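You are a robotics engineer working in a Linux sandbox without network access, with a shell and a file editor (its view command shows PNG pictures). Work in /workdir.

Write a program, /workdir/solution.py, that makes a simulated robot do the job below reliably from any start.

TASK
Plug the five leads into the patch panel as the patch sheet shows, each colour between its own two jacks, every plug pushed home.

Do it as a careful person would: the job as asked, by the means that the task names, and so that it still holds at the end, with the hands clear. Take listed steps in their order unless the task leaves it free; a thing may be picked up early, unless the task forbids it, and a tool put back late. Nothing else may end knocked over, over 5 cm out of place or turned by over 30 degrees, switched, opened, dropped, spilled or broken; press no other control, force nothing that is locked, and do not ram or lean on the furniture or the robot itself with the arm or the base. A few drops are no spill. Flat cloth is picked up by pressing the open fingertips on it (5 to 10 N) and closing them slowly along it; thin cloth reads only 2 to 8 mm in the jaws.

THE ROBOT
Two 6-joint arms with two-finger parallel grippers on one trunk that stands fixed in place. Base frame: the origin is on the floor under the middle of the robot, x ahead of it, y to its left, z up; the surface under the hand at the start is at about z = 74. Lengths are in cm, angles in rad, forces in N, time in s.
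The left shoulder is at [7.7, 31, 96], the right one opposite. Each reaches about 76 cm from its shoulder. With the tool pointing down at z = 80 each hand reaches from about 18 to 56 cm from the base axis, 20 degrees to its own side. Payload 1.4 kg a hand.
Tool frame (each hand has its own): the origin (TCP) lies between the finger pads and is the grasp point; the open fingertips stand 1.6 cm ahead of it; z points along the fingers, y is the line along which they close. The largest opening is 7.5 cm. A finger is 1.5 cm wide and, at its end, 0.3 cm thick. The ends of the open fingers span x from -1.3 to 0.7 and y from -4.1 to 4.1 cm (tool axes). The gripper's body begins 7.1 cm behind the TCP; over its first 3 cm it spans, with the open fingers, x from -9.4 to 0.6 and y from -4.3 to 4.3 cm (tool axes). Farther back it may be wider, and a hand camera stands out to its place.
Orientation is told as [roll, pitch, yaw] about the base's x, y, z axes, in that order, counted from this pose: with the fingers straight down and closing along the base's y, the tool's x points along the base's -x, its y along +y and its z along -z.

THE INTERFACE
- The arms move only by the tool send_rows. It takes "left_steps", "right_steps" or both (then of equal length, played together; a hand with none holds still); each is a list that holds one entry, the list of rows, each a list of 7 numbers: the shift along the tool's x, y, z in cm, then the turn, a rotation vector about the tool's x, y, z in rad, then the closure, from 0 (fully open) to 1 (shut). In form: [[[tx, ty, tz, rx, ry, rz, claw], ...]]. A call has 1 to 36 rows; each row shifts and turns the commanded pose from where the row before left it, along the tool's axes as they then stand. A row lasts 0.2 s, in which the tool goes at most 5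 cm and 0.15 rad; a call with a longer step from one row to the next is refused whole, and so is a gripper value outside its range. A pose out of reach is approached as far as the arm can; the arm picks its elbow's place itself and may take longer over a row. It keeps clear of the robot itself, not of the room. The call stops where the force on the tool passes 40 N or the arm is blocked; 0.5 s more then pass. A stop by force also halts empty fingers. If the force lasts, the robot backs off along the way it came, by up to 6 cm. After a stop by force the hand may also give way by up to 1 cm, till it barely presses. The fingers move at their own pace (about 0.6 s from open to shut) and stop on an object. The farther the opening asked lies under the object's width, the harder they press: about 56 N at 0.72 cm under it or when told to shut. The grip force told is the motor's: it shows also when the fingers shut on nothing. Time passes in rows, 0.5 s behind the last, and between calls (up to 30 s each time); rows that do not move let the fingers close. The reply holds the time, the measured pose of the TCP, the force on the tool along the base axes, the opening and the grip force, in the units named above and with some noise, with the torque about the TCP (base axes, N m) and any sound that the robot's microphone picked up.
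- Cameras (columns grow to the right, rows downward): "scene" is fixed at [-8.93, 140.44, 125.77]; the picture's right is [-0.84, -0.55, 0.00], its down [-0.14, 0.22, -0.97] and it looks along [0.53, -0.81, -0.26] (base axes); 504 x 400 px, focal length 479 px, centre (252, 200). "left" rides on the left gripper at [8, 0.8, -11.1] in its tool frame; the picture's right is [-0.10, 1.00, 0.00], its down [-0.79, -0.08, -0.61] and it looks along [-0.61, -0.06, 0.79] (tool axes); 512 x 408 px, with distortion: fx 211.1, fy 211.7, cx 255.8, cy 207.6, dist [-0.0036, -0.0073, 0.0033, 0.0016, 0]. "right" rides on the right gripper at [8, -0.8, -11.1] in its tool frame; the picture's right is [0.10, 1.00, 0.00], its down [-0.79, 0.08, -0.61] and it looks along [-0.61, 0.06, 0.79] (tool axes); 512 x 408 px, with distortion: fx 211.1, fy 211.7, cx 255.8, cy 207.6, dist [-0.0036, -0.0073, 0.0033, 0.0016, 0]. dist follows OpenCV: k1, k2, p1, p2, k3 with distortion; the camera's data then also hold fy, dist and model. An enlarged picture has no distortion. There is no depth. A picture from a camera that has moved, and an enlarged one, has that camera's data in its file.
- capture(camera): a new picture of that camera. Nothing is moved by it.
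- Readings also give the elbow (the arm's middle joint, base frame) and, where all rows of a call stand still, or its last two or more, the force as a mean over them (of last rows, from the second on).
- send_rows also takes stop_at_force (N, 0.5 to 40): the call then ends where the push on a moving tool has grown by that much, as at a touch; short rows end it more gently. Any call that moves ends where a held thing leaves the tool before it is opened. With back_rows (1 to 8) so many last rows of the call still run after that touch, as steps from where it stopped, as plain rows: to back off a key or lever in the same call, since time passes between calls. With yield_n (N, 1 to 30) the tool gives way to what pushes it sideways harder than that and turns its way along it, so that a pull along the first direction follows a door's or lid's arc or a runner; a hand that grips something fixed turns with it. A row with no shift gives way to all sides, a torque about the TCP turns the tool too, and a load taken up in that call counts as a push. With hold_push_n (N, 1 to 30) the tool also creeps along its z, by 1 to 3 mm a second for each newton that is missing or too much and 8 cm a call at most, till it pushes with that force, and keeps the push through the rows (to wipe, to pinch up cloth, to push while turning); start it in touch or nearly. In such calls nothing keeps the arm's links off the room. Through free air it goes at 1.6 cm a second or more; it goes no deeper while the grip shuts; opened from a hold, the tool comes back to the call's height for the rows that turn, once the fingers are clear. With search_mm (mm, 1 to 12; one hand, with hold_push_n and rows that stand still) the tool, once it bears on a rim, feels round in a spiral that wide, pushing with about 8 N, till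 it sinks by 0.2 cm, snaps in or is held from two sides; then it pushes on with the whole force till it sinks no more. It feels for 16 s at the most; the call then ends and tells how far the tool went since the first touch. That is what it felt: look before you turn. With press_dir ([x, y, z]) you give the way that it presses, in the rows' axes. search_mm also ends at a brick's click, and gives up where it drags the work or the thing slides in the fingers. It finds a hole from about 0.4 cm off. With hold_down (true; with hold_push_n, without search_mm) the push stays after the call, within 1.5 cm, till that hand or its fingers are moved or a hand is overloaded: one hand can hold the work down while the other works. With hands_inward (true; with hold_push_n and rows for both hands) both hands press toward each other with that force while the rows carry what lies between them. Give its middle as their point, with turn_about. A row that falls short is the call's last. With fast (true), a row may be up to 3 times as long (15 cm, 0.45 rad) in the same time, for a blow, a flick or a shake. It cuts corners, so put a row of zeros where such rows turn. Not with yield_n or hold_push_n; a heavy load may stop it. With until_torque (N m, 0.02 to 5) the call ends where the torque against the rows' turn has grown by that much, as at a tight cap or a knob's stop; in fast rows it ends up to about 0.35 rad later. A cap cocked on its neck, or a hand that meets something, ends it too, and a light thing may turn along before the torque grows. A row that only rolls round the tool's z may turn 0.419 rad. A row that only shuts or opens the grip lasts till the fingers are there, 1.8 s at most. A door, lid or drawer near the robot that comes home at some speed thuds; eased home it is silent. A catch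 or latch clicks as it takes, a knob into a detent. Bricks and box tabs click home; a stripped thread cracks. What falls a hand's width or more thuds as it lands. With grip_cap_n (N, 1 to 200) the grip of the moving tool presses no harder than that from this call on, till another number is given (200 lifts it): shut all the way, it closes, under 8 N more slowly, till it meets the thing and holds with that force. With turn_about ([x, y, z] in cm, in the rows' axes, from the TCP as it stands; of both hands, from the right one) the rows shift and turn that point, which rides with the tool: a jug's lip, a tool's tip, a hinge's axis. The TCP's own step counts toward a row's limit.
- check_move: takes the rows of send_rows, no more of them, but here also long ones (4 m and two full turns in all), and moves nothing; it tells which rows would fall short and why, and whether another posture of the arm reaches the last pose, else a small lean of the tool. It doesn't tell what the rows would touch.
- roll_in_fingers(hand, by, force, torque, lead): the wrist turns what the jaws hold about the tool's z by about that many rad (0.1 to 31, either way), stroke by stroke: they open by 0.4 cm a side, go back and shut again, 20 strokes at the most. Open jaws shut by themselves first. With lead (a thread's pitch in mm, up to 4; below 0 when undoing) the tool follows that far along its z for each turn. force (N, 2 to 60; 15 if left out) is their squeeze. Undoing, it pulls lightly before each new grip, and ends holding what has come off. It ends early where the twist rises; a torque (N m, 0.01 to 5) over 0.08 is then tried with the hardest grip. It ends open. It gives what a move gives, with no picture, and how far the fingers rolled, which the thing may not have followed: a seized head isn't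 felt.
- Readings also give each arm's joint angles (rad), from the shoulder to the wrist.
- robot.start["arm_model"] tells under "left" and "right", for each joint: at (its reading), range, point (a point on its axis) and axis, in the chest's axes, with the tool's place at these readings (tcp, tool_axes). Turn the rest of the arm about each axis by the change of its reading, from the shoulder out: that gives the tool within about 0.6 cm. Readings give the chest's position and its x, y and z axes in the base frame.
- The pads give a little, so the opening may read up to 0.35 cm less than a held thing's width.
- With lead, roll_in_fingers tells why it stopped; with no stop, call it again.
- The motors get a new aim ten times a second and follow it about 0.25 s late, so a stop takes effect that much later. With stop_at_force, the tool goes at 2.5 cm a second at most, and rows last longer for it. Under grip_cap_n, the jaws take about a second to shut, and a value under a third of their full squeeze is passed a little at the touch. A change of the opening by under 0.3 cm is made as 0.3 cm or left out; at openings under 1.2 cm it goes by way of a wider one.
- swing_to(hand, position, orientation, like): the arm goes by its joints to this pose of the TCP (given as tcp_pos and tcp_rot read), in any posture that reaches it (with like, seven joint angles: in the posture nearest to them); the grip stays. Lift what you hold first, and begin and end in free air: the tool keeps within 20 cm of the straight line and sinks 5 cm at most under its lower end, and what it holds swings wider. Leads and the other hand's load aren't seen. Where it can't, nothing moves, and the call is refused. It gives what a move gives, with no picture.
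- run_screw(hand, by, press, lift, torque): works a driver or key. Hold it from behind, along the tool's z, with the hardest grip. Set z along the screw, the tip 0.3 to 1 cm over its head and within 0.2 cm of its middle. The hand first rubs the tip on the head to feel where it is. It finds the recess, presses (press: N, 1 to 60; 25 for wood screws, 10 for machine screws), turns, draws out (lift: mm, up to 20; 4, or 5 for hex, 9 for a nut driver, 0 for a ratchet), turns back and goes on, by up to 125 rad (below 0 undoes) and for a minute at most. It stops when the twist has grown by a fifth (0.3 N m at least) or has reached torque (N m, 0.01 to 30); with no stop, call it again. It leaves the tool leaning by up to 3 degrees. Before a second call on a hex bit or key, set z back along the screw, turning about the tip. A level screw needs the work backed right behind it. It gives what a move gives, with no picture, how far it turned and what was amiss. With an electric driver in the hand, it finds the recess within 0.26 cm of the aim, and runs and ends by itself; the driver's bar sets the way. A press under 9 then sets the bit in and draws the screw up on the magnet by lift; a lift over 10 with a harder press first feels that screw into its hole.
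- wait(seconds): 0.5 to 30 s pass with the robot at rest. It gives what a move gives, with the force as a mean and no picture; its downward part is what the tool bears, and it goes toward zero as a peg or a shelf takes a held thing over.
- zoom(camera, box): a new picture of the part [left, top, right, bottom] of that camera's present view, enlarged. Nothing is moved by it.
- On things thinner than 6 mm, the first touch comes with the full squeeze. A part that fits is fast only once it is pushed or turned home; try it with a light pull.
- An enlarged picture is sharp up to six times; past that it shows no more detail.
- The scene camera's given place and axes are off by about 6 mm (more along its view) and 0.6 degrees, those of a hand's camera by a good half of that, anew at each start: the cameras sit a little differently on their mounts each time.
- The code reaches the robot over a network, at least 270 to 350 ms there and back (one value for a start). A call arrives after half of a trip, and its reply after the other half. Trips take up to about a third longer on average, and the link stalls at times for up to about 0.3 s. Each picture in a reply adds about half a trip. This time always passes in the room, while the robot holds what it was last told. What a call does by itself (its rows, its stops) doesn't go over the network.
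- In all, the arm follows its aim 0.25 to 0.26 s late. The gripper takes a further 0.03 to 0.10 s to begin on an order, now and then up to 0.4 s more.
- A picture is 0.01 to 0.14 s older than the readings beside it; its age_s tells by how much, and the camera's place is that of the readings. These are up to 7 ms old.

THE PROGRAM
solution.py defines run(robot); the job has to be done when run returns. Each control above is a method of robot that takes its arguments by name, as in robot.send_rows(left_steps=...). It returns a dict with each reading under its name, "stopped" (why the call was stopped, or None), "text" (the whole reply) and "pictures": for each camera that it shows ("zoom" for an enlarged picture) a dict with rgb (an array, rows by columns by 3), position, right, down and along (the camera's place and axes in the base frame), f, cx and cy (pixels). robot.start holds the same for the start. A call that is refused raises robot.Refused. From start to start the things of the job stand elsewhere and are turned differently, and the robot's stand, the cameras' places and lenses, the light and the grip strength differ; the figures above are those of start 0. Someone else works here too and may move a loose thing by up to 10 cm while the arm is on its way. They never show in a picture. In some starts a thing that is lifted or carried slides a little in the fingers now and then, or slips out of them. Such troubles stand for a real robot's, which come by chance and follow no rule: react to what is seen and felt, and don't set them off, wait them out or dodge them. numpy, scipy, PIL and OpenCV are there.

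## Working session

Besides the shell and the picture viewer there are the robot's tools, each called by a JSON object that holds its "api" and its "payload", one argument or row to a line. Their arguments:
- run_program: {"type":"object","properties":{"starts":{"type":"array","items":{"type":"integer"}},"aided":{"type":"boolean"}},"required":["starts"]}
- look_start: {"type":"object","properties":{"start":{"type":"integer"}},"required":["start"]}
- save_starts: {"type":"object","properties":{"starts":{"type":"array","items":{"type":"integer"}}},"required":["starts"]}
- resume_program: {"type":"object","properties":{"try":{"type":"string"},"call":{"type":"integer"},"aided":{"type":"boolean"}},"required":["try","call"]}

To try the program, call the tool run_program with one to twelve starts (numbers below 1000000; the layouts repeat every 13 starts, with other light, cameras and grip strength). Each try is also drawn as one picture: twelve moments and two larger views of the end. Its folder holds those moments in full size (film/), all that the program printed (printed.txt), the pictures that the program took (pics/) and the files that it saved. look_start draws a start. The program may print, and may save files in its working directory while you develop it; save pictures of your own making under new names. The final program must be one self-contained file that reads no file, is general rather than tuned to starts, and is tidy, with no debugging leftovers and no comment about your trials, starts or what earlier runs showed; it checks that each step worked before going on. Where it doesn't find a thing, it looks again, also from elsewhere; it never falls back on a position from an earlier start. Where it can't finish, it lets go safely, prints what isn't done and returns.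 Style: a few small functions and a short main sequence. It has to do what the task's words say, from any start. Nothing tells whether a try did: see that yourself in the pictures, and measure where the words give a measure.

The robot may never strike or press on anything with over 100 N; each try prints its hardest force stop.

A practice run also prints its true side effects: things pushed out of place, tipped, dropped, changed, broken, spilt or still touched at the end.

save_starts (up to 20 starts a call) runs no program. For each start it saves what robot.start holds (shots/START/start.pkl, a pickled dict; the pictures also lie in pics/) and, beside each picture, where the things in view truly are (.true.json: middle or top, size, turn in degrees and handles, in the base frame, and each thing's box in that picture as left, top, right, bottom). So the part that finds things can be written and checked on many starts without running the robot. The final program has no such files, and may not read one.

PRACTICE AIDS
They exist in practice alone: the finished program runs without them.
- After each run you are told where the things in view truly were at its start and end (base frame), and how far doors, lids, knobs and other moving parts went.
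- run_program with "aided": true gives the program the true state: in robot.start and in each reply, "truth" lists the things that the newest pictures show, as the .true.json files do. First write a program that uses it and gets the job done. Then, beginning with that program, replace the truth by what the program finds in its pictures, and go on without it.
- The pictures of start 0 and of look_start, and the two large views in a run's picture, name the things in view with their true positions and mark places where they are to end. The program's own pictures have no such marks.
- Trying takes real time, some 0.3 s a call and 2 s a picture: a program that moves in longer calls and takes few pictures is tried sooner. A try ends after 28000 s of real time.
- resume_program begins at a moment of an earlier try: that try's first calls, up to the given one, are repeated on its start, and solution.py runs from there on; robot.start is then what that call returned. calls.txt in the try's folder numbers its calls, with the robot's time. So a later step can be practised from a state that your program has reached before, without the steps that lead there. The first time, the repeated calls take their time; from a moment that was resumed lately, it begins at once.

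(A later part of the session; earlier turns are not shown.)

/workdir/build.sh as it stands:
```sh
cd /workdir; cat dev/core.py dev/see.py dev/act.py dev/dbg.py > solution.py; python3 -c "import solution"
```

```bash
cd /workdir && cat dev/dbg.py; cat tmp/ld.py; cat mont.py
```

```text
# ---- development hooks ----
import pickle, traceback, time
np.set_printoptions(precision=2, suppress=True, linewidth=200)
LOG=[];OUT=[];CTX=['start'];NOW=[0];JOB=[None]
def say(*a): OUT.append('%5.0f '%NOW[0]+' '.join(str(x) for x in a))
def fmt(v):
    if isinstance(v,np.ndarray) and v.shape==(4,4):
        if abs(v[2,2])>.5 and v[2,2]>0: return '<%.1f %.1f %.1f y%.0f r%.0f>'%(*v[:3,3],np.degrees(yaw_of(v)),np.degrees(np.arcsin(v[2,0])))
        return 'T'+str(spot_of(v))
    if isinstance(v,(list,tuple)): return '('+', '.join(fmt(x) for x in v)+')'
    if isinstance(v,Arm): return v.side
    if isinstance(v,(Job,View)): return ''
    if isinstance(v,(float,np.floating)): return '%.2f'%v
    return str(v)
_look=Arm.look
def _l(self,*a,**k):
    v=_look(self,*a,**k)
    LOG.append(dict(tag=CTX[-1],t=NOW[0],jpg=cv2.imencode('.png',v.rgb)[1],f=v.f,centre=v.centre,pose=v.pose,tool=v.tool,side=self.side,grey=self.grey,panel=JOB[0].panel,filled=dict(JOB[0].filled),wide=not a));v.n=len(LOG)-1
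    return v
Arm.look=_l
_send=Arm.send
def _s(self,poses,**o):
    ok=_send(self,poses,**o);r=self.reply;NOW[0]=r['time_s']
    odd={k:v for k,v in r.items() if k in('stopped','heard') and v or 'reach' in k}
    if odd or not ok: say('   !',self.side,CTX[-1],odd if odd else r['text'][-300:],spot_of(self.pose()))
    return ok
Arm.send=_s
def hook(name,show=None,quiet=False):
    f=globals()[name]
    def g(*a,**k):
        CTX.append(name)
        if not quiet and not show: say('>',name,fmt(a))
        r=f(*a,**k);CTX.pop()
        if show: show(r,*a,**k)
        elif not quiet: say('<',name,fmt(r))
        return r
    globals()[name]=g
def _fit(r,views,colour,guess,*a,**k):
    if 'spot_plugs' not in CTX and CTX[-1]!='fit_either_way':
        d=np.linalg.inv(guess)@r[0];say('     fit',CTX[-1],'#%d'%views[-1].n,fmt(r[0]),'q%.2f'%r[1],'d',d[:3,3],turn_of(d[:3,:3]));LOG[views[-1].n].update(fit=r[0],guess=guess,colour=colour,q=r[1])
hook('fit_plug',_fit)
def _either(r,view,colour,guess):
    if 'spot_plugs' not in CTX: say('     verify',colour,'#%d'%view.n,fmt(r[0]),'q%.2f'%r[1]);LOG[view.n].update(fit=r[0],guess=guess,colour=colour,q=r[1])
hook('fit_either_way',_either)
hook('spot_plugs',lambda r,view,colour,*a:say('    wide #%d'%view.n,view.arm.side,colour,len(r),view.tool[:3,3]))
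hook('ring_shift',lambda r,view,jack,hole:(say('     ring #%d'%view.n,r[0],'q%.2f'%r[1]),LOG[view.n].update(jack=jack,shift=r[0])))
ST={}
hook('short_of',lambda r,arm,seat,held:ST.update(seat=seat,held=held))
def _state(arm): return (np.linalg.inv(ST['seat'])@arm.pose()@np.linalg.inv(ST['held']))[:3,3]
hook('push',lambda r,arm,seat,slack,force,wiggle=0:say('     push',force,wiggle,r,_state(arm),arm.reply[arm.side+'_force'],arm.width,'dev %.1f'%np.linalg.norm(arm.command[:3,3]-arm.read[:3,3])))
hook('aim',lambda r,*a:ST.update(seat=r[0],held=r[1]))
hook('take',lambda r,job,arm,colour,plug,hold,opening:say('   take',arm.side,colour,fmt(plug),'pitch,yaw',spot_of(hold)[4:],'->',None if r is None else r[:3,3]-hold[:3,3],arm.width))
hook('carry',lambda r,job,arm,goal:say('   carry',r,fmt(goal),arm.width))
hook('enter',lambda r,*a:say('   enter',r is not None))
hook('drive_home',lambda r,*a:say('   snapped',r))
hook('gap_at',lambda r,job,jack,arm:say('   gap',jack,fmt(r)))
hook('direct_plans',lambda r,job,plugs,ways:say('  plans',len(r),'of ways',[(a.side[0],round(spot_of(h)[4],2),int(j),round(float(ro),2)) for a,h,j,ro in ways],'->',(r[0][1][0].side,int(r[0][1][2]),round(float(r[0][1][3]),2)) if r else None))
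hook('lay_down',lambda r,job,arm,held,place:say('   laid',fmt(place)))
hook('learn_geometry',lambda r,job:[say('cal',np.degrees(a.error[:6]),a.error[6:9],np.degrees(a.error[9:12]),a.error[12:],job.panel[:2,3],a.grey) for a in job.arms])
hook('read_sheet',lambda r,job:say('wiring',{c:[int(j) for j in v] for c,v in job.wiring.items()}))
hook('connect');hook('survey');hook('find_plugs',quiet=True);hook('plugs_in_view',quiet=True)
_init=Job.__init__
def _i(self,robot): _init(self,robot);JOB[0]=self
Job.__init__=_i
_run=run
def run(robot):
    try: _run(robot)
    except Exception: say(traceback.format_exc());print(traceback.format_exc()[-600:])
    finally:
        open('trace.txt','w').write('\n'.join(OUT)+'\n');pickle.dump(LOG,open('log.pkl','wb'))
    print('filled',len(JOB[0].filled))
import pickle,sys,glob
from PIL import Image
def loadlog(run):
    L=pickle.load(open(f'/workdir/runs/{run}/log.pkl','rb'));out=[]
    for e in L:
        v=View.__new__(View);v.__dict__.update(e);out.append(v)
    return out
def tile(ims,cols,out='/workdir/tmp/a.png',scale=1):
    h=max(i.shape[0] for i in ims);w=max(i.shape[1] for i in ims);rows=(len(ims)+cols-1)//cols
    m=np.zeros((rows*h,cols*w,3),np.uint8)
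    for k,i in enumerate(ims):
        if i.ndim==2: i=np.dstack([i]*3)
        m[k//cols*h:k//cols*h+i.shape[0],k%cols*w:k%cols*w+i.shape[1]]=np.clip(i,0,255)
    if scale!=1: m=cv2.resize(m,None,fx=scale,fy=scale,interpolation=cv2.INTER_AREA)
    Image.fromarray(m).save(out)
np.set_printoptions(precision=2,suppress=True,linewidth=200)
import sys
from PIL import Image, ImageDraw
def mont(files,out,cols=3,labels=True,scale=1.0):
    ims=[Image.open(f).convert('RGB') for f in files]
    if scale!=1: ims=[i.resize((int(i.width*scale),int(i.height*scale)),Image.LANCZOS) for i in ims]
    w=max(i.width for i in ims);h=max(i.height for i in ims)
    m=Image.new('RGB',(w*min(cols,len(ims)),h*((len(ims)+cols-1)//cols)))
    for k,i in enumerate(ims):
        m.paste(i,(w*(k%cols),h*(k//cols)))
        if labels: ImageDraw.Draw(m).text((w*(k%cols)+3,h*(k//cols)+3),files[k].split('/')[-1],fill=(0,255,255))
    m.save(out)
if __name__=='__main__':
    a=sys.argv[1:];cols=3;scale=1.0
    if a[0].startswith('-c'): cols=int(a[0][2:]);a=a[1:]
    if a[0].startswith('-s'): scale=float(a[0][2:]);a=a[1:]
    mont(a,'/workdir/tmp/m.png',cols,scale=scale)
```

```bash
cd /workdir && sh build.sh
```

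```text
(no output)
```

{"api": "run_program", "payload": {
  "starts": [0]
}}

```text
start 0: the program ran to its end; ended at 666 s after 403 calls; force stops 0; side effects: none; picture: runs/011_start0/film.png
truly, at the start (base frame, cm): red patch lead middle [27.8, -30.3, 74.3]; red jack plug middle [42.0, -28.0, 74.7], turned -90.0 degrees; red jack plug middle [42.0, -32.8, 74.7], turned -90.0 degrees; yellow patch lead middle [42.5, -43.4, 74.3]; yellow jack plug middle [56.8, -44.6, 74.7], turned -104.0 degrees; yellow jack plug middle [55.7, -49.2, 74.7], turned -104.0 degrees; green patch lead middle [35.9, 40.5, 74.3]; green jack plug middle [49.7, 44.6, 74.7], turned -83.0 degrees; green jack plug middle [50.3, 39.9, 74.7], turned -83.0 degrees; blue patch lead middle [41.4, 30.6, 74.3]; blue jack plug middle [55.6, 32.9, 74.7], turned -90.0 degrees; blue jack plug middle [55.6, 28.1, 74.7], turned -90.0 degrees; white patch lead middle [30.4, -13.6, 74.3]; white jack plug middle [24.4, -0.5, 74.7], turned 15.0 degrees; white jack plug middle [29.0, 0.7, 74.7], turned 15.0 degrees
truly, at the end (base frame, cm): red patch lead middle [34.2, 5.7, 77.2]; red jack plug middle [47.1, 0.7, 77.8], turned -90.0 degrees; red jack plug middle [47.1, 11.2, 81.2], turned -90.0 degrees; yellow patch lead middle [33.9, 12.6, 78.6]; yellow jack plug middle [47.1, 7.7, 77.8], turned -90.0 degrees; yellow jack plug middle [47.1, 18.2, 81.2], turned -90.0 degrees; green patch lead middle [35.2, 5.7, 77.2]; green jack plug middle [47.0, -2.8, 81.2], turned -91.0 degrees; green jack plug middle [47.1, 14.7, 77.8], turned -90.0 degrees; blue patch lead middle [33.7, -15.6, 78.1]; blue jack plug middle [47.1, -13.3, 77.8], turned -90.0 degrees; blue jack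 plug middle [47.1, -16.8, 81.2], turned 90.0 degrees; white patch lead middle [33.7, 0.4, 76.5]; white jack plug middle [47.1, 4.2, 81.2], turned -90.0 degrees; white jack plug middle [47.1, -6.3, 77.8], turned -90.0 degrees
filled 10
```

```bash
cd /workdir && cat runs/011_start0/trace.txt | cut -c1-260
```

```text
   59 cal [ 0.37  0.92  0.29  2.33  2.99 -2.02] [ 0.    0.2  -0.04] [ 0.41 -0.19 -0.23] [ 0.7  -0.79  0.44] [47.56 -1.18] [176. 165. 152.]
   59 cal [ 1.02  0.38 -0.19 -0.45  2.25  3.64] [ 0.13  0.19 -0.37] [ 0.22  0.6  -0.1 ] [-0.4  -0.42 -0.  ] [47.56 -1.18] [144. 135. 125.]
   65 wiring {'red': [1, 8], 'yellow': [0, 7], 'green': [3, 6], 'blue': [5, 10], 'white': [9, 2]}
   65 > survey ()
   69     wide #19 right red 3 [34.86 -7.11 94.11]
   69      verify red #20 <40.2 -28.0 74.7 y-2 r-3> q0.99
   69      verify red #21 <40.2 -32.8 74.7 y-1 r-1> q0.98
   69     wide #19 right yellow 4 [34.86 -7.11 94.11]
   69      verify yellow #22 <53.6 -48.5 74.7 y-14 r-0> q0.83
   69      verify yellow #23 <54.7 -43.9 74.7 y-14 r-1> q0.86
   69     wide #19 right green 2 [34.86 -7.11 94.11]
   69      verify green #24 <48.5 39.1 74.7 y11 r-3> q0.96
   69      verify green #25 <48.1 43.8 74.7 y26 r-9> q0.90
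   69     wide #19 right blue 2 [34.86 -7.11 94.11]
   69      verify blue #26 <52.3 32.0 74.8 y-156 r4> q0.63
   69      verify blue #27 <32.5 28.5 74.8 y143 r-2> q0.52
   69     wide #19 right white 12 [34.86 -7.11 94.11]
   69      verify white #28 <24.2 -1.8 74.7 y105 r-0> q1.00
   69      verify white #29 <28.8 -0.6 74.7 y105 r0> q1.00
   87     wide #30 right blue 0 [ 37.84 -33.12  93.98]
   89     wide #31 right blue 0 [ 45.8  -38.96  92.19]
   97     wide #32 left blue 3 [35.04  4.99 94.21]
   97      verify blue #33 <53.2 32.3 74.7 y3 r-4> q0.99
   97      verify blue #34 <50.9 27.2 74.8 y-158 r5> q0.58
   97 < survey None
   97 > connect (, white)
  108     wide #35 right white 10 [29.27 -7.32 90.32]
  108      verify white #36 <23.9 -1.8 74.7 y105 r-1> q0.97
  108      verify white #37 <28.5 -0.5 74.7 y105 r0> q0.99
  108   plans 6 of ways [('l', np.float64(-0.7), 9, 0.0), ('l', np.float64(-0.7), 2, 0.0), ('r', np.float64(-0.7), 9, 0.0), ('r', np.float64(-0.7), 2, 0.0), ('l', np.float64(-0.55), 2, 0.0), ('r', np.float64(-0.55), 2, 0.0)] -> ('right', 9, 0.0)
  117      fit take #38 <28.7 -0.6 74.7 y105 r-1> q0.98 d [-0.11 -0.19 -0.07] [-0.    0.02  0.  ]
  120      fit take #39 <28.7 -0.4 74.5 y105 r-0> q0.99 d [ 0.16 -0.02 -0.13] [-0.   -0.01 -0.  ]
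  127    take right white <28.5 -0.5 74.7 y105 r0> pitch,yaw [-0.7  0. ] -> [ 0.16 -0.    0.32] 1.37
  134    carry True T[36.66 -6.44 78.75  0.   -0.7   0.  ] 1.37
  136      ring #40 [ 0.    0.01 -0.09] q0.61
  136      fit aim #40 <39.8 -6.1 77.9 y-0 r0> q0.99 d [-0.01  0.03 -0.02] [-0.  0.  0.]
  146      push 4 0 True [-1.65 -0.05  0.02] [-3.4, -0.7, -1.8] 1.37 dev 2.8
  146    enter True
  147      push 14 0 True [-0.59 -0.07  0.1 ] [-12.8, -0.4, -2.9] 1.37 dev 9.8
  149      push 19 0 True [ 0.25 -0.13  0.24] [-16.4, -1.5, -1.6] 1.37 dev 13.7
  150    ! right push {'heard': 'snap'} [45.52 -6.6  78.93  0.03 -0.73 -0.05]
  150      push 23 0 True [ 0.88 -0.14  0.28] [-24.0, -1.3, -0.7] 1.37 dev 16.9
  156    snapped True
  156      ring #41 [ 0.    0.16 -0.  ] q0.97
  156      fit gap_at #41 <46.4 -6.3 77.6 y0 r1> q0.74 d [ 1.1  -0.02  0.  ] [-0.   -0.01 -0.  ]
  156    gap 9 -0.80
  165     wide #42 left white 11 [29.22  4.87 90.36]
  165      verify white #43 <23.3 0.6 74.8 y89 r-0> q0.97
  165      verify white #44 <48.7 44.7 74.7 y21 r-3> q0.32
  165      verify white #45 <43.0 -4.4 74.7 y-10 r1> q0.47
  165      verify white #46 <36.2 38.3 74.7 y9 r0> q0.63
  165      verify white #47 <55.4 31.8 74.7 y41 r-4> q0.49
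  165   plans 2 of ways [('l', np.float64(-0.7), 2, 0.0), ('r', np.float64(-0.7), 2, 0.0), ('l', np.float64(-0.55), 2, 0.0), ('r', np.float64(-0.55), 2, 0.0)] -> ('right', 2, 0.0)
  180      fit take #48 <23.4 0.8 74.7 y89 r-2> q0.99 d [ 0.16 -0.11 -0.05] [ 0.    0.03 -0.01]
  183      fit take #49 <23.4 1.0 74.5 y89 r-1> q0.99 d [ 0.25 -0.03 -0.19] [ 0.   -0.02  0.01]
  191    take right white <23.3 0.6 74.8 y89 r-0> pitch,yaw [-0.7  0. ] -> [ 0.18 -0.    0.44] 1.37
  196    carry True T[36.66  4.06 82.27  0.   -0.7   0.  ] 1.37
  198      ring #50 [ 0.   -0.04 -0.03] q0.94
  198      fit aim #50 <39.5 3.9 80.8 y-0 r1> q1.00 d [-0.04  0.04 -0.05] [-0.   -0.01 -0.  ]
  208      push 4 0 True [-1.29  0.   -0.05] [-3.8, -1.2, -1.2] 1.37 dev 2.2
  208    enter True
  210      push 14 0 True [-0.16 -0.09  0.06] [-12.5, -2.7, -1.5] 1.37 dev 8.5
  211      push 19 0 True [ 0.77 -0.19  0.14] [-15.4, 0.3, -3.1] 1.37 dev 12.0
  213    ! right push {'heard': 'snap'} [45.85  3.75 82.39  0.03 -0.75 -0.04]
  213      push 23 0 True [ 1.21 -0.23  0.15] [-25.5, -1.9, 0.3] 1.37 dev 15.1
  219    snapped True
  219      ring #51 [0.   0.17 0.04] q0.96
  219      fit gap_at #51 <45.5 4.2 81.0 y2 r-1> q0.94 d [ 0.29 -0.01 -0.01] [-0.    0.01  0.03]
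  219    gap 2 0.01
  219 < connect None
  219 > connect (, red)
  223     wide #52 right red 4 [ 37.83 -33.18  94.16]
  223      verify red #53 <40.4 -28.2 74.7 y-0 r-0> q0.99
  223      verify red #54 <40.4 -33.0 74.7 y-0 r-0> q0.99
  223   plans 6 of ways [('l', np.float64(-0.7), 1, 0.0), ('l', np.float64(-0.7), 8, 0.0), ('r', np.float64(-0.7), 1, 0.0), ('r', np.float64(-0.7), 8, 0.0), ('l', np.float64(-0.55), 1, 0.0), ('r', np.float64(-0.55), 1, 0.15)] -> ('right', 8, 0.0)
  229      fit take #55 <40.6 -28.1 74.6 y0 r-2> q0.99 d [ 0.2   0.15 -0.13] [-0.    0.03  0.01]
  232      fit take #56 <40.8 -28.1 74.4 y-0 r-1> q0.96 d [ 0.2  -0.   -0.16] [-0.   -0.02 -0.  ]
  239    take right red <40.4 -28.2 74.7 y-0 r-0> pitch,yaw [-0.7  0. ] -> [-0.09 -0.    0.34] 1.37
  245    carry True T[36.4   0.56 78.77  0.   -0.7   0.  ] 1.37
  247      ring #57 [ 0.    0.   -0.08] q0.70
  247      fit aim #57 <39.8 0.9 77.8 y-0 r0> q0.99 d [-0.08  0.03 -0.03] [ 0.    0.01 -0.  ]
  257      push 4 0 True [-1.5  -0.05  0.03] [-3.9, -0.5, -0.9] 1.37 dev 2.4
  257    enter True
  259      push 14 0 True [-0.59 -0.09  0.15] [-13.8, -2.2, -1.3] 1.37 dev 9.2
  260    ! right push {'heard': 'snap'} [45.13  0.39 78.96  0.05 -0.75 -0.06]
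  260      push 19 0 True [ 0.71 -0.13  0.3 ] [-17.9, -1.7, -1.7] 1.37 dev 12.4
  266    snapped True
  266      ring #58 [ 0.    0.17 -0.  ] q0.97
  266      fit gap_at #58 <45.6 0.8 77.6 y-0 r0> q0.99 d [ 0.3   0.04 -0.  ] [-0. -0. -0.]
  266    gap 8 0.00
  270     wide #59 right red 4 [ 37.83 -33.12  94.12]
  270      verify red #60 <37.9 -27.4 74.7 y-57 r-1> q0.99
  270      verify red #61 <47.0 3.9 74.7 y-1 r0> q0.75
  270      verify red #62 <26.9 -5.8 74.7 y29 r-1> q0.41
  270   plans 3 of ways [('l', np.float64(-0.7), 1, 0.0), ('r', np.float64(-0.7), 1, 0.0), ('l', np.float64(-0.55), 1, 0.0), ('r', np.float64(-0.55), 1, 0.15)] -> ('left', 1, 0.0)
  284      fit take #63 <38.1 -27.8 74.7 y-56 r1> q0.99 d [ 0.44 -0.07 -0.  ] [ 0.   -0.03  0.  ]
  287      fit take #64 <38.2 -28.1 74.5 y-56 r3> q0.97 d [ 0.31 -0.01 -0.27] [ 0.   -0.03  0.  ]
  294    take left red <37.9 -27.4 74.7 y-57 r-1> pitch,yaw [-0.7  0. ] -> [ 0.16 -0.    0.8 ] 1.37
  300    carry True T[36.63 11.06 82.63  0.   -0.7   0.  ] 1.37
  302      ring #65 [ 0.    0.2  -0.03] q0.79
  302      fit aim #65 <39.5 10.9 81.4 y0 r1> q0.98 d [-0.05 -0.03  0.28] [ 0.   -0.02  0.  ]
  312      push 4 0 True [-2.    0.09  0.11] [-3.9, 0.2, -1.7] 1.37 dev 2.9
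  314      push 9 0 True [-1.37  0.1   0.25] [-5.6, -0.1, -3.0] 1.37 dev 6.4
  314    enter True
  315      push 14 0 True [-0.34  0.1   0.28] [-11.1, 1.0, -4.3] 1.37 dev 9.8
  317      push 19 0 True [-0.03  0.18  0.31] [-18.6, 0.7, -2.2] 1.37 dev 14.0
  318      push 23 0 True [0.61 0.21 0.38] [-17.4, -1.2, -4.7] 1.37 dev 16.5
  320    ! left push {'heard': 'snap'} [45.73 11.57 82.66 -0.03 -0.76  0.05]
  320      push 26 0 True [1.13 0.27 0.39] [-21.3, -0.1, -5.1] 1.37 dev 18.7
  326    snapped True
  326      ring #66 [ 0.   -0.04  0.03] q0.94
  326      fit gap_at #66 <45.5 11.0 81.0 y1 r0> q0.99 d [ 0.31 -0.05  0.  ] [ 0.   -0.    0.01]
  326    gap 1 -0.01
  326 < connect None
  326 > connect (, blue)
  330     wide #67 left blue 4 [45.75 36.92 92.23]
  330      verify blue #68 <53.5 28.2 74.7 y-1 r-5> q0.99
  330      verify blue #69 <53.5 33.0 74.7 y-1 r-5> q0.99
  330   plans 3 of ways [('l', np.float64(-0.7), 5, -0.15), ('l', np.float64(-0.7), 10, 0.0), ('r', np.float64(-0.7), 5, 0.0), ('r', np.float64(-0.7), 10, 0.0), ('l', np.float64(-0.55), 5, -0.3), ('r', np.float64(-0.55), 5, 0.0)] -> ('left', 10, 0.0)
  335      fit take #70 <53.7 32.8 74.5 y-1 r-3> q0.99 d [ 0.24 -0.16 -0.18] [ 0.   -0.03  0.  ]
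  338      fit take #71 <53.9 32.8 74.4 y-0 r-2> q0.97 d [ 0.12  0.03 -0.09] [ 0.   -0.02  0.01]
  345    take left blue <53.5 33.0 74.7 y-1 r-5> pitch,yaw [-0.7  0. ] -> [ 0.   -0.    0.32] 1.37
  353    carry True T[ 36.52 -13.44  78.75   0.    -0.7    0.  ] 1.37
  356      ring #72 [0.   0.14 0.01] q0.85
  356      fit aim #72 <39.6 -13.4 77.7 y0 r-1> q0.98 d [ 0.03 -0.    0.  ] [ 0.    0.02 -0.  ]
  365      push 4 0 True [-1.53  0.11  0.02] [-2.5, 0.0, -1.4] 1.37 dev 2.4
  365    enter True
  367      push 14 0 True [-0.58  0.43  0.11] [-13.0, 3.0, -1.7] 1.37 dev 9.0
  368      push 19 0 True [-0.01  0.59  0.2 ] [-21.8, 3.2, 0.7] 1.37 dev 12.6
  370      push 23 0 True [0.33 0.76 0.28] [-24.3, 2.7, -0.1] 1.37 dev 15.5
  371    ! left push {'heard': 'snap'} [ 45.81 -12.46  79.01  -0.05  -0.78   0.09]
  371      push 26 0 True [1.41 0.85 0.35] [-22.3, 0.8, -3.6] 1.37 dev 16.9
  377    snapped True
  377      ring #73 [ 0.   -0.12  0.12] q0.96
  377      fit gap_at #73 <45.7 -13.5 77.7 y-0 r-1> q0.99 d [ 0.43  0.02 -0.01] [ 0.    0.01 -0.01]
  377    gap 10 -0.13
  382     wide #74 left blue 1 [45.75 36.89 92.14]
  382      verify blue #75 <36.8 16.6 74.7 y59 r2> q0.87
  382   plans 4 of ways [('l', np.float64(-0.7), 5, -0.15), ('r', np.float64(-0.7), 5, 0.0), ('l', np.float64(-0.55), 5, -0.3), ('r', np.float64(-0.55), 5, 0.0)] -> ('right', 5, 0.0)
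  393      fit take #76 <36.8 17.0 74.5 y56 r0> q0.99 d [ 0.34  0.25 -0.22] [ 0.    0.04 -0.04]
  396      fit take #77 <36.7 16.9 74.6 y56 r-1> q0.98 d [-0.07 -0.03  0.08] [-0.    0.01  0.  ]
  403    take right blue <36.8 16.6 74.7 y59 r2> pitch,yaw [-0.7  0. ] -> [-0.13  0.    0.13] 1.37
  408    carry True T[ 36.38 -16.94  81.96   0.    -0.7    0.  ] 1.37
  411      ring #78 [ 0.   -0.08 -0.12] q0.69
  411      fit aim #78 <39.7 -16.8 81.3 y-1 r1> q0.96 d [-0.04  0.04  0.06] [-0. -0. -0.]
  420      push 4 0 True [-1.73 -0.06  0.05] [-2.4, 0.0, -2.4] 1.37 dev 2.9
  420    enter True
  422      push 14 0 True [-0.49 -0.06  0.18] [-11.9, -1.7, -1.7] 1.37 dev 10.5
  424      push 19 0 True [ 0.24 -0.09  0.3 ] [-13.7, -1.3, -6.0] 1.37 dev 14.7
  425    ! right push {'heard': 'snap'} [ 45.27 -17.14  82.09   0.05  -0.75  -0.03]
  425      push 23 0 True [ 0.89 -0.06  0.37] [-22.2, -0.1, -3.4] 1.37 dev 18.0
  431    snapped True
  431      ring #79 [0.   0.11 0.03] q0.96
  431      fit gap_at #79 <45.6 -16.9 81.0 y1 r-0> q0.99 d [ 0.35 -0.04 -0.01] [-0.    0.01  0.01]
  431    gap 5 -0.05
  431 < connect None
  431 > connect (, green)
  438     wide #80 left green 2 [45.85 36.74 92.05]
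  438      verify green #81 <47.7 44.3 74.7 y8 r-6> q0.97
  438      verify green #82 <48.3 39.6 74.7 y7 r-6> q0.97
  438   plans 6 of ways [('l', np.float64(-0.7), 3, 0.0), ('l', np.float64(-0.7), 6, 0.0), ('r', np.float64(-0.7), 3, 0.0), ('l', np.float64(-0.55), 3, 0.0), ('r', np.float64(-0.55), 3, 0.0)] -> ('left', 6, 0.0)
  443      fit take #83 <48.4 39.8 74.6 y7 r-3> q0.97 d [ 0.12  0.2  -0.13] [-0.   -0.05 -0.  ]
  446      fit take #84 <48.5 39.8 74.5 y7 r-2> q0.94 d [ 0.1   0.01 -0.07] [ 0.   -0.02  0.  ]
  453    take left green <48.3 39.6 74.7 y7 r-6> pitch,yaw [-0.7  0. ] -> [ 0.   -0.    0.33] 1.37
  458    carry True T[36.47 14.56 78.76  0.   -0.7   0.  ] 1.37
  461      ring #85 [ 0.    0.25 -0.04] q0.69
  461      fit aim #85 <39.5 14.5 77.7 y0 r-1> q0.92 d [-0.   -0.    0.08] [ 0.    0.02 -0.  ]
  471      push 4 0 True [-1.76  0.06  0.08] [-4.3, 0.4, -0.5] 1.37 dev 3.2
  471    enter True
  472      push 14 0 True [-1.09  0.11  0.26] [-10.0, 0.6, -2.3] 1.37 dev 10.8
  474      push 19 0 True [-0.64  0.15  0.39] [-18.9, 1.2, -0.3] 1.37 dev 14.7
  475      push 23 0 True [-0.35  0.2   0.49] [-20.3, -0.7, -4.4] 1.37 dev 17.8
  477      push 26 0 True [0.17 0.22 0.57] [-20.0, -1.0, -6.3] 1.37 dev 20.0
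  483    ! left push {'heard': 'snap'} [45.23 15.05 79.14 -0.05 -0.77  0.06]
  483      push 26 0.5 True [0.83 0.21 0.59] [-23.3, -0.4, -1.8] 1.37 dev 20.0
  489    snapped True
  489      ring #86 [ 0.   -0.03 -0.04] q0.94
  489      fit gap_at #86 <45.6 14.5 77.5 y0 r-1> q0.96 d [ 0.34  0.01 -0.02] [-0.    0.01  0.  ]
  489    gap 6 -0.04
  493     wide #87 left green 2 [45.79 36.79 92.15]
  493      verify green #88 <42.7 39.8 74.7 y42 r0> q0.97
  493      verify green #89 <46.9 11.7 74.8 y2 r-1> q0.66
  493   plans 2 of ways [('l', np.float64(-0.7), 3, 0.0), ('r', np.float64(-0.7), 3, 0.0), ('l', np.float64(-0.55), 3, 0.0), ('r', np.float64(-0.55), 3, 0.0)] -> ('left', 3, 0.0)
  499      fit take #90 <42.9 39.9 74.5 y41 r-1> q0.97 d [ 0.27 -0.08 -0.16] [ 0.    0.01 -0.01]
  502      fit take #91 <42.9 39.9 74.6 y41 r-1> q0.96 d [0.   0.02 0.02] [ 0. -0.  0.]
  509    take left green <42.7 39.8 74.7 y42 r0> pitch,yaw [-0.7  0. ] -> [-0.02  0.    0.22] 1.37
  516    carry True T[36.47 -2.94 82.05  0.   -0.7   0.  ] 1.37
  518      ring #92 [ 0.    0.14 -0.07] q0.79
  518      fit aim #92 <39.4 -3.1 81.3 y0 r-1> q0.92 d [-0.07  0.    0.08] [ 0.    0.02 -0.  ]
  528      push 4 0 True [-1.48  0.09  0.08] [-2.7, 0.5, 0.2] 1.37 dev 2.2
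  528    enter True
  530      push 14 0 True [-0.51  0.32  0.2 ] [-11.2, 1.0, -4.0] 1.37 dev 8.8
  531      push 19 0 True [0.04 0.45 0.3 ] [-18.8, 0.9, -2.4] 1.37 dev 12.4
  532      push 23 0 True [0.56 0.57 0.36] [-22.5, 0.9, -0.7] 1.37 dev 15.0
  534    ! left push {'heard': 'snap'} [45.6  -2.18 82.26 -0.04 -0.76  0.07]
  534      push 26 0 True [1.11 0.63 0.43] [-23.0, 1.5, -2.8] 1.37 dev 16.9
  540    snapped True
  540      ring #93 [ 0.   -0.11  0.09] q0.96
  540      fit gap_at #93 <45.6 -3.0 81.1 y-0 r-1> q0.97 d [ 0.31  0.04 -0.01] [ 0.    0.01 -0.01]
  540    gap 3 -0.01
  540 < connect None
  540 > connect (, yellow)
  547     wide #94 right yellow 4 [ 45.91 -39.16  92.23]
  547      verify yellow #95 <55.4 -44.3 74.7 y-14 r0> q0.89
  547      verify yellow #96 <54.3 -48.9 74.7 y-14 r1> q0.87
  547   plans 4 of ways [('l', np.float64(-0.7), 0, 0.0), ('l', np.float64(-0.7), 7, 0.0), ('r', np.float64(-0.7), 0, 0.3), ('r', np.float64(-0.7), 7, 0.0), ('l', np.float64(-0.55), 0, 0.0)] -> ('right', 7, 0.0)
  554      fit take #97 <55.6 -44.6 74.7 y-14 r-0> q0.90 d [ 0.23 -0.29 -0.09] [-0.    0.01  0.  ]
  557      fit take #98 <55.7 -44.7 74.5 y-14 r1> q0.90 d [ 0.16 -0.01 -0.13] [ 0.   -0.02  0.  ]
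  564    take right yellow <55.4 -44.3 74.7 y-14 r0> pitch,yaw [-0.7  0. ] -> [ 0.03 -0.    0.28] 1.37
  572    carry True T[36.51  7.56 78.71  0.   -0.7   0.  ] 1.37
  575      ring #99 [ 0.   -0.01  0.01] q0.84
  575      fit aim #99 <39.5 7.6 77.6 y-0 r-0> q0.98 d [-0.08  0.02  0.03] [ 0.    0.01 -0.  ]
  584      push 4 0 True [-1.78 -0.08  0.05] [-3.7, -1.3, -2.3] 1.37 dev 2.4
  584    enter True
  586      push 14 0 True [-0.53 -0.18  0.18] [-13.3, -2.2, -0.8] 1.37 dev 8.6
  588    ! right push {'heard': 'snap'} [45.18  7.3  78.9   0.02 -0.75 -0.04]
  588      push 19 0 True [ 0.64 -0.25  0.26] [-19.3, -1.9, -2.9] 1.37 dev 12.1
  593    snapped True
  593      ring #100 [0.   0.19 0.06] q0.96
  593      fit gap_at #100 <45.4 7.8 77.7 y-0 r1> q0.84 d [0.14 0.02 0.01] [-0.   -0.02 -0.  ]
  593    gap 7 0.16
  598     wide #101 right yellow 0 [ 45.72 -39.16  92.26]
  601     wide #102 right yellow 9 [ 38.27 -33.13  93.82]
  601      verify yellow #103 <33.4 -21.3 74.8 y-74 r-3> q0.98
  601      verify yellow #104 <46.8 11.7 74.7 y-4 r-0> q0.67
  601      verify yellow #105 <26.5 -4.6 74.8 y124 r2> q0.36
  601      verify yellow #106 <27.2 -7.2 74.7 y134 r1> q0.39
  601   plans 3 of ways [('l', np.float64(-0.7), 0, 0.0), ('r', np.float64(-0.7), 0, 0.3), ('l', np.float64(-0.55), 0, 0.0)] -> ('left', 0, 0.0)
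  614      fit take #107 <33.2 -21.4 74.8 y-75 r-0> q0.97 d [ 0.04 -0.16  0.07] [-0.   -0.04 -0.02]
  617      fit take #108 <33.2 -21.5 74.8 y-75 r1> q0.74 d [ 0.04  0.01 -0.04] [ 0.   -0.01  0.01]
  625    take left yellow <33.4 -21.3 74.8 y-74 r-3> pitch,yaw [-0.7  0. ] -> [0.42 0.   0.38] 1.37
  630    carry True T[36.88 18.06 82.21  0.   -0.7   0.  ] 1.37
  633      ring #109 [ 0.    0.2  -0.07] q0.82
  633      fit aim #109 <39.7 18.0 81.2 y0 r-0> q0.99 d [0.03 0.01 0.04] [ 0.    0.01 -0.  ]
  642      push 4 0 True [-2.37  0.08  0.24] [-3.9, 0.1, -1.2] 1.37 dev 3.1
  644      push 9 0 True [-1.59  0.08  0.34] [-6.7, -0.3, -3.3] 1.37 dev 6.8
  644    enter True
  646      push 14 0 True [-0.85  0.1   0.4 ] [-10.4, -0.4, -3.4] 1.37 dev 10.7
  647      push 19 0 True [-0.49  0.14  0.45] [-20.8, -0.6, -1.0] 1.37 dev 14.8
  649      push 23 0 True [-0.23  0.18  0.53] [-21.1, -0.5, -4.5] 1.37 dev 17.8
  650      push 26 0 True [0.43 0.17 0.59] [-18.1, -1.4, -8.1] 1.37 dev 19.9
  656    ! left push {'stopped': 'stopped in row 26 (left hand): the arm was blocked; the commanded pose is now the measured one', 'heard': 'snap'} [44.91 18.32 82.35 -0.03 -0.71  0.02]
  656      push 26 0.5 False [0.07 0.04 0.26] [1.3, 0.2, -2.4] 1.37 dev 0.0
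  661    snapped True
  661      ring #110 [ 0.   -0.03 -0.  ] q0.96
  661      fit gap_at #110 <45.6 18.1 81.0 y0 r0> q0.99 d [0.37 0.02 0.  ] [ 0. -0.  0.]
  661    gap 0 -0.07
  661 < connect None
```

View /workdir/runs/011_start0/film.png

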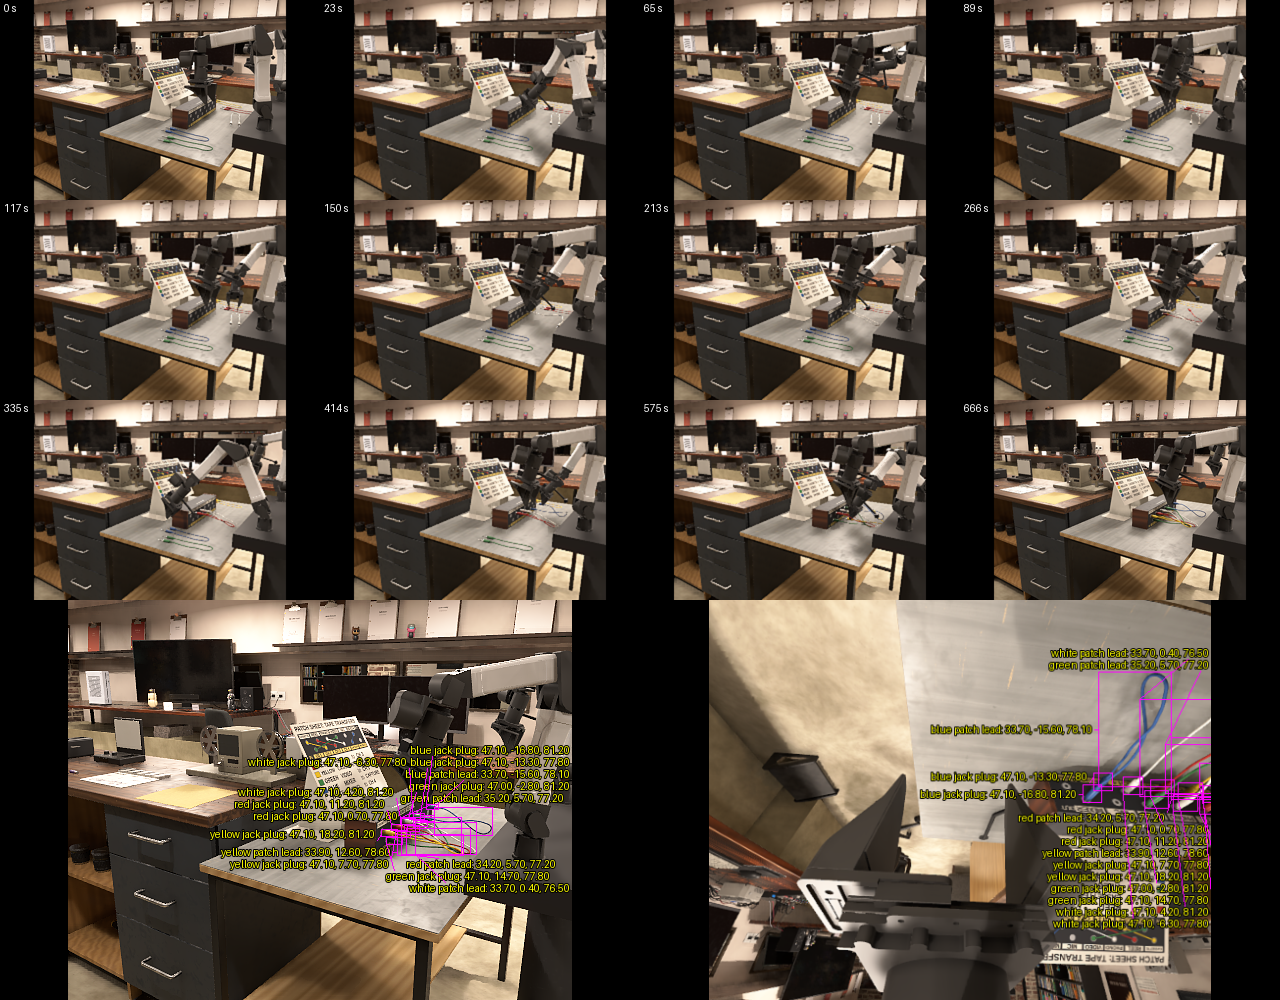

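```bash
cd /workdir
cp -r dev dev_v1
```

```text
(no output)
```

{"api": "run_program", "payload": {
  "starts": [1,2,3,4]
}}

```text
start 1: the program ran to its end; ended at 705 s after 439 calls; force stops 2, the hardest at 40 N; side effects: none; picture: runs/012_start1/film.png
truly, at the start (base frame, cm): red patch lead middle [46.8, -37.1, 74.4]; red jack plug middle [60.1, -31.6, 74.7], turned -78.0 degrees; red jack plug middle [61.1, -36.3, 74.7], turned -78.0 degrees; yellow patch lead middle [35.9, -41.8, 74.3]; yellow jack plug middle [48.7, -35.1, 74.7], turned -72.0 degrees; yellow jack plug middle [50.2, -39.7, 74.7], turned -72.0 degrees; green patch lead middle [38.3, 57.9, 73.8]; green jack plug middle [51.3, 51.6, 74.7], turned -127.0 degrees; green jack plug middle [48.4, 47.7, 74.7], turned -127.0 degrees; blue patch lead middle [29.1, 25.4, 74.3]; blue jack plug middle [40.7, 32.0, 74.7], turned -55.0 degrees; blue jack plug middle [43.5, 28.0, 74.7], turned -55.0 degrees; white patch lead middle [39.6, 10.4, 74.3]; white jack plug middle [29.7, 20.9, 74.7], turned 34.0 degrees; white jack plug middle [33.7, 23.6, 74.7], turned 34.0 degrees
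truly, at the end (base frame, cm): red patch lead middle [34.4, 11.2, 76.7]; red jack plug middle [47.1, 5.7, 77.8], turned -90.0 degrees; red jack plug middle [47.1, 16.2, 81.2], turned -90.0 degrees; yellow patch lead middle [34.1, 17.8, 77.5]; yellow jack plug middle [47.1, 12.7, 77.8], turned -90.0 degrees; yellow jack plug middle [47.1, 23.2, 81.2], turned -90.0 degrees; green patch lead middle [34.4, 10.2, 78.0]; green jack plug middle [47.0, 2.2, 81.2], turned -89.0 degrees; green jack plug middle [45.9, 19.7, 77.8], turned -90.0 degrees; blue patch lead middle [33.8, -9.8, 76.9]; blue jack plug middle [47.1, -11.8, 81.2], turned -90.0 degrees; blue jack plug middle [47.1, -8.3, 77.8], turned -90.0 degrees; white patch lead middle [38.1, 0.0, 76.2]; white jack plug middle [47.1, 9.2, 81.2], turned -90.0 degrees; white jack plug middle [47.0, -1.3, 77.8], turned -91.0 degrees
filled 10

start 2: the program ran to its end; ended at 872 s after 503 calls; force stops 6, the hardest at 46 N; side effects: none; picture: runs/012_start2/film.png
truly, at the start (base frame, cm): red patch lead middle [28.9, -23.9, 74.3]; red jack plug middle [43.1, -21.4, 74.7], turned -89.0 degrees; red jack plug middle [43.1, -26.2, 74.7], turned -89.0 degrees; yellow patch lead middle [46.0, -42.7, 74.2]; yellow jack plug middle [56.0, -32.3, 74.7], turned -53.0 degrees; yellow jack plug middle [58.9, -36.2, 74.7], turned -53.0 degrees; green patch lead middle [44.7, 43.8, 74.3]; green jack plug middle [59.0, 45.4, 74.7], turned -93.0 degrees; green jack plug middle [58.7, 40.6, 74.7], turned -93.0 degrees; blue patch lead middle [26.7, 32.4, 74.3]; blue jack plug middle [38.6, 40.5, 74.7], turned -65.0 degrees; blue jack plug middle [40.6, 36.2, 74.7], turned -65.0 degrees; white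 patch lead middle [36.9, 0.6, 74.3]; white jack plug middle [26.3, 10.3, 74.7], turned 38.0 degrees; white jack plug middle [30.0, 13.3, 74.7], turned 38.0 degrees
truly, at the end (base frame, cm): red patch lead middle [33.2, 14.8, 77.1]; red jack plug middle [47.1, 10.7, 77.8], turned -90.0 degrees; red jack plug middle [45.0, 21.2, 81.1], turned -90.0 degrees; yellow patch lead middle [33.6, 22.3, 78.9]; yellow jack plug middle [46.6, 17.7, 77.8], turned -90.0 degrees; yellow jack plug middle [47.1, 28.2, 81.2], turned -90.0 degrees; green patch lead middle [34.5, 15.3, 77.2]; green jack plug middle [47.1, 7.2, 81.2], turned -90.0 degrees; green jack plug middle [45.7, 24.7, 77.7], turned -89.0 degrees; blue patch lead middle [33.7, -6.3, 77.0]; blue jack plug middle [47.1, -6.8, 81.2], turned -90.0 degrees; blue jack plug middle [47.1, -3.3, 77.8], turned -90.0 degrees; white patch lead middle [34.6, 9.1, 76.7]; white jack plug middle [47.1, 3.7, 77.8], turned -90.0 degrees; white jack plug middle [47.1, 14.2, 81.2], turned -90.0 degrees
filled 10

start 3: the program ran to its end; ended at 864 s after 503 calls; force stops 0; side effects: none; picture: runs/012_start3/film.png
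truly, at the start (base frame, cm): red patch lead middle [44.6, -32.0, 74.3]; red jack plug middle [58.4, -36.1, 74.7], turned -97.0 degrees; yellow patch lead middle [38.0, -49.7, 73.8]; yellow jack plug middle [49.7, -41.6, 74.7], turned -63.0 degrees; yellow jack plug middle [51.8, -45.9, 74.7], turned -64.0 degrees; green patch lead middle [35.3, 46.4, 74.3]; green jack plug middle [49.1, 50.3, 74.7], turned -83.0 degrees; green jack plug middle [49.6, 45.5, 74.7], turned -83.0 degrees; blue patch lead middle [29.9, 29.3, 74.3]; blue jack plug middle [43.3, 34.6, 74.7], turned -78.0 degrees; blue jack plug middle [44.3, 29.9, 74.7], turned -78.0 degrees; white patch lead middle [41.0, -6.8, 74.3]; white jack plug middle [35.5, 6.5, 74.7], turned 13.0 degrees; white jack plug middle [40.1, 7.6, 74.7], turned 13.0 degrees
truly, at the end (base frame, cm): red patch lead middle [34.1, 10.5, 77.2]; red jack plug middle [47.1, 5.7, 77.8], turned -90.0 degrees; red jack plug middle [47.1, 16.2, 81.2], turned -90.0 degrees; yellow patch lead middle [31.4, 3.7, 75.8]; yellow jack plug middle [47.1, 12.7, 77.8], turned -90.0 degrees; yellow jack plug middle [35.1, -15.9, 74.7], turned -163.0 degrees; green patch lead middle [35.2, 10.7, 77.3]; green jack plug middle [47.1, 2.2, 81.2], turned -91.0 degrees; green jack plug middle [47.1, 19.7, 77.8], turned -90.0 degrees; blue patch lead middle [33.5, -10.6, 77.0]; blue jack plug middle [47.1, -11.8, 81.2], turned -90.0 degrees; blue jack plug middle [47.0, -8.3, 77.8], turned -90.0 degrees; white patch lead middle [34.4, 4.6, 76.4]; white jack plug middle [47.1, -1.3, 77.8], turned -90.0 degrees; white jack plug middle [47.1, 9.2, 81.2], turned -90.0 degrees
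filled 9

start 4: the program ran to its end; ended at 756 s after 490 calls; force stops 0; side effects: none; picture: runs/012_start4/film.png
truly, at the start (base frame, cm): red patch lead middle [39.2, -22.8, 74.3]; red jack plug middle [53.3, -25.2, 74.7], turned -109.0 degrees; red jack plug middle [51.8, -29.7, 74.7], turned -109.0 degrees; yellow patch lead middle [35.1, -47.4, 74.3]; yellow jack plug middle [46.7, -38.9, 74.7], turned -63.0 degrees; yellow jack plug middle [48.9, -43.1, 74.7], turned -63.0 degrees; green patch lead middle [28.1, 37.6, 74.3]; green jack plug middle [39.4, 46.3, 74.7], turned -60.0 degrees; green jack plug middle [41.6, 42.7, 74.7], turned -64.0 degrees; blue patch lead middle [40.1, 35.8, 74.3]; blue jack plug middle [53.9, 39.6, 74.7], turned -85.0 degrees; blue jack plug middle [54.6, 34.9, 74.7], turned -84.0 degrees; white patch lead middle [32.5, 5.6, 74.3]; white jack plug middle [23.9, 17.1, 74.7], turned 27.0 degrees; white jack plug middle [28.1, 19.3, 74.7], turned 27.0 degrees
truly, at the end (base frame, cm): red patch lead middle [39.2, 14.1, 76.1]; red jack plug middle [47.1, 16.2, 81.2], turned -90.0 degrees; red jack plug middle [47.1, 5.7, 77.8], turned -90.0 degrees; yellow patch lead middle [34.4, 18.7, 77.1]; yellow jack plug middle [47.1, 12.7, 77.8], turned -90.0 degrees; yellow jack plug middle [47.1, 23.2, 81.2], turned -90.0 degrees; green patch lead middle [35.3, 10.5, 77.0]; green jack plug middle [47.1, 2.2, 81.2], turned -90.0 degrees; green jack plug middle [47.1, 19.7, 77.8], turned -90.0 degrees; blue patch lead middle [33.6, -11.0, 76.9]; blue jack plug middle [47.1, -11.8, 81.2], turned -90.0 degrees; blue jack plug middle [47.1, -8.3, 77.8], turned -90.0 degrees; white patch lead middle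 [42.8, -0.4, 76.1]; white jack plug middle [47.1, 9.2, 81.2], turned -89.0 degrees; white jack plug middle [47.1, -1.3, 77.8], turned -90.0 degrees
filled 10
```

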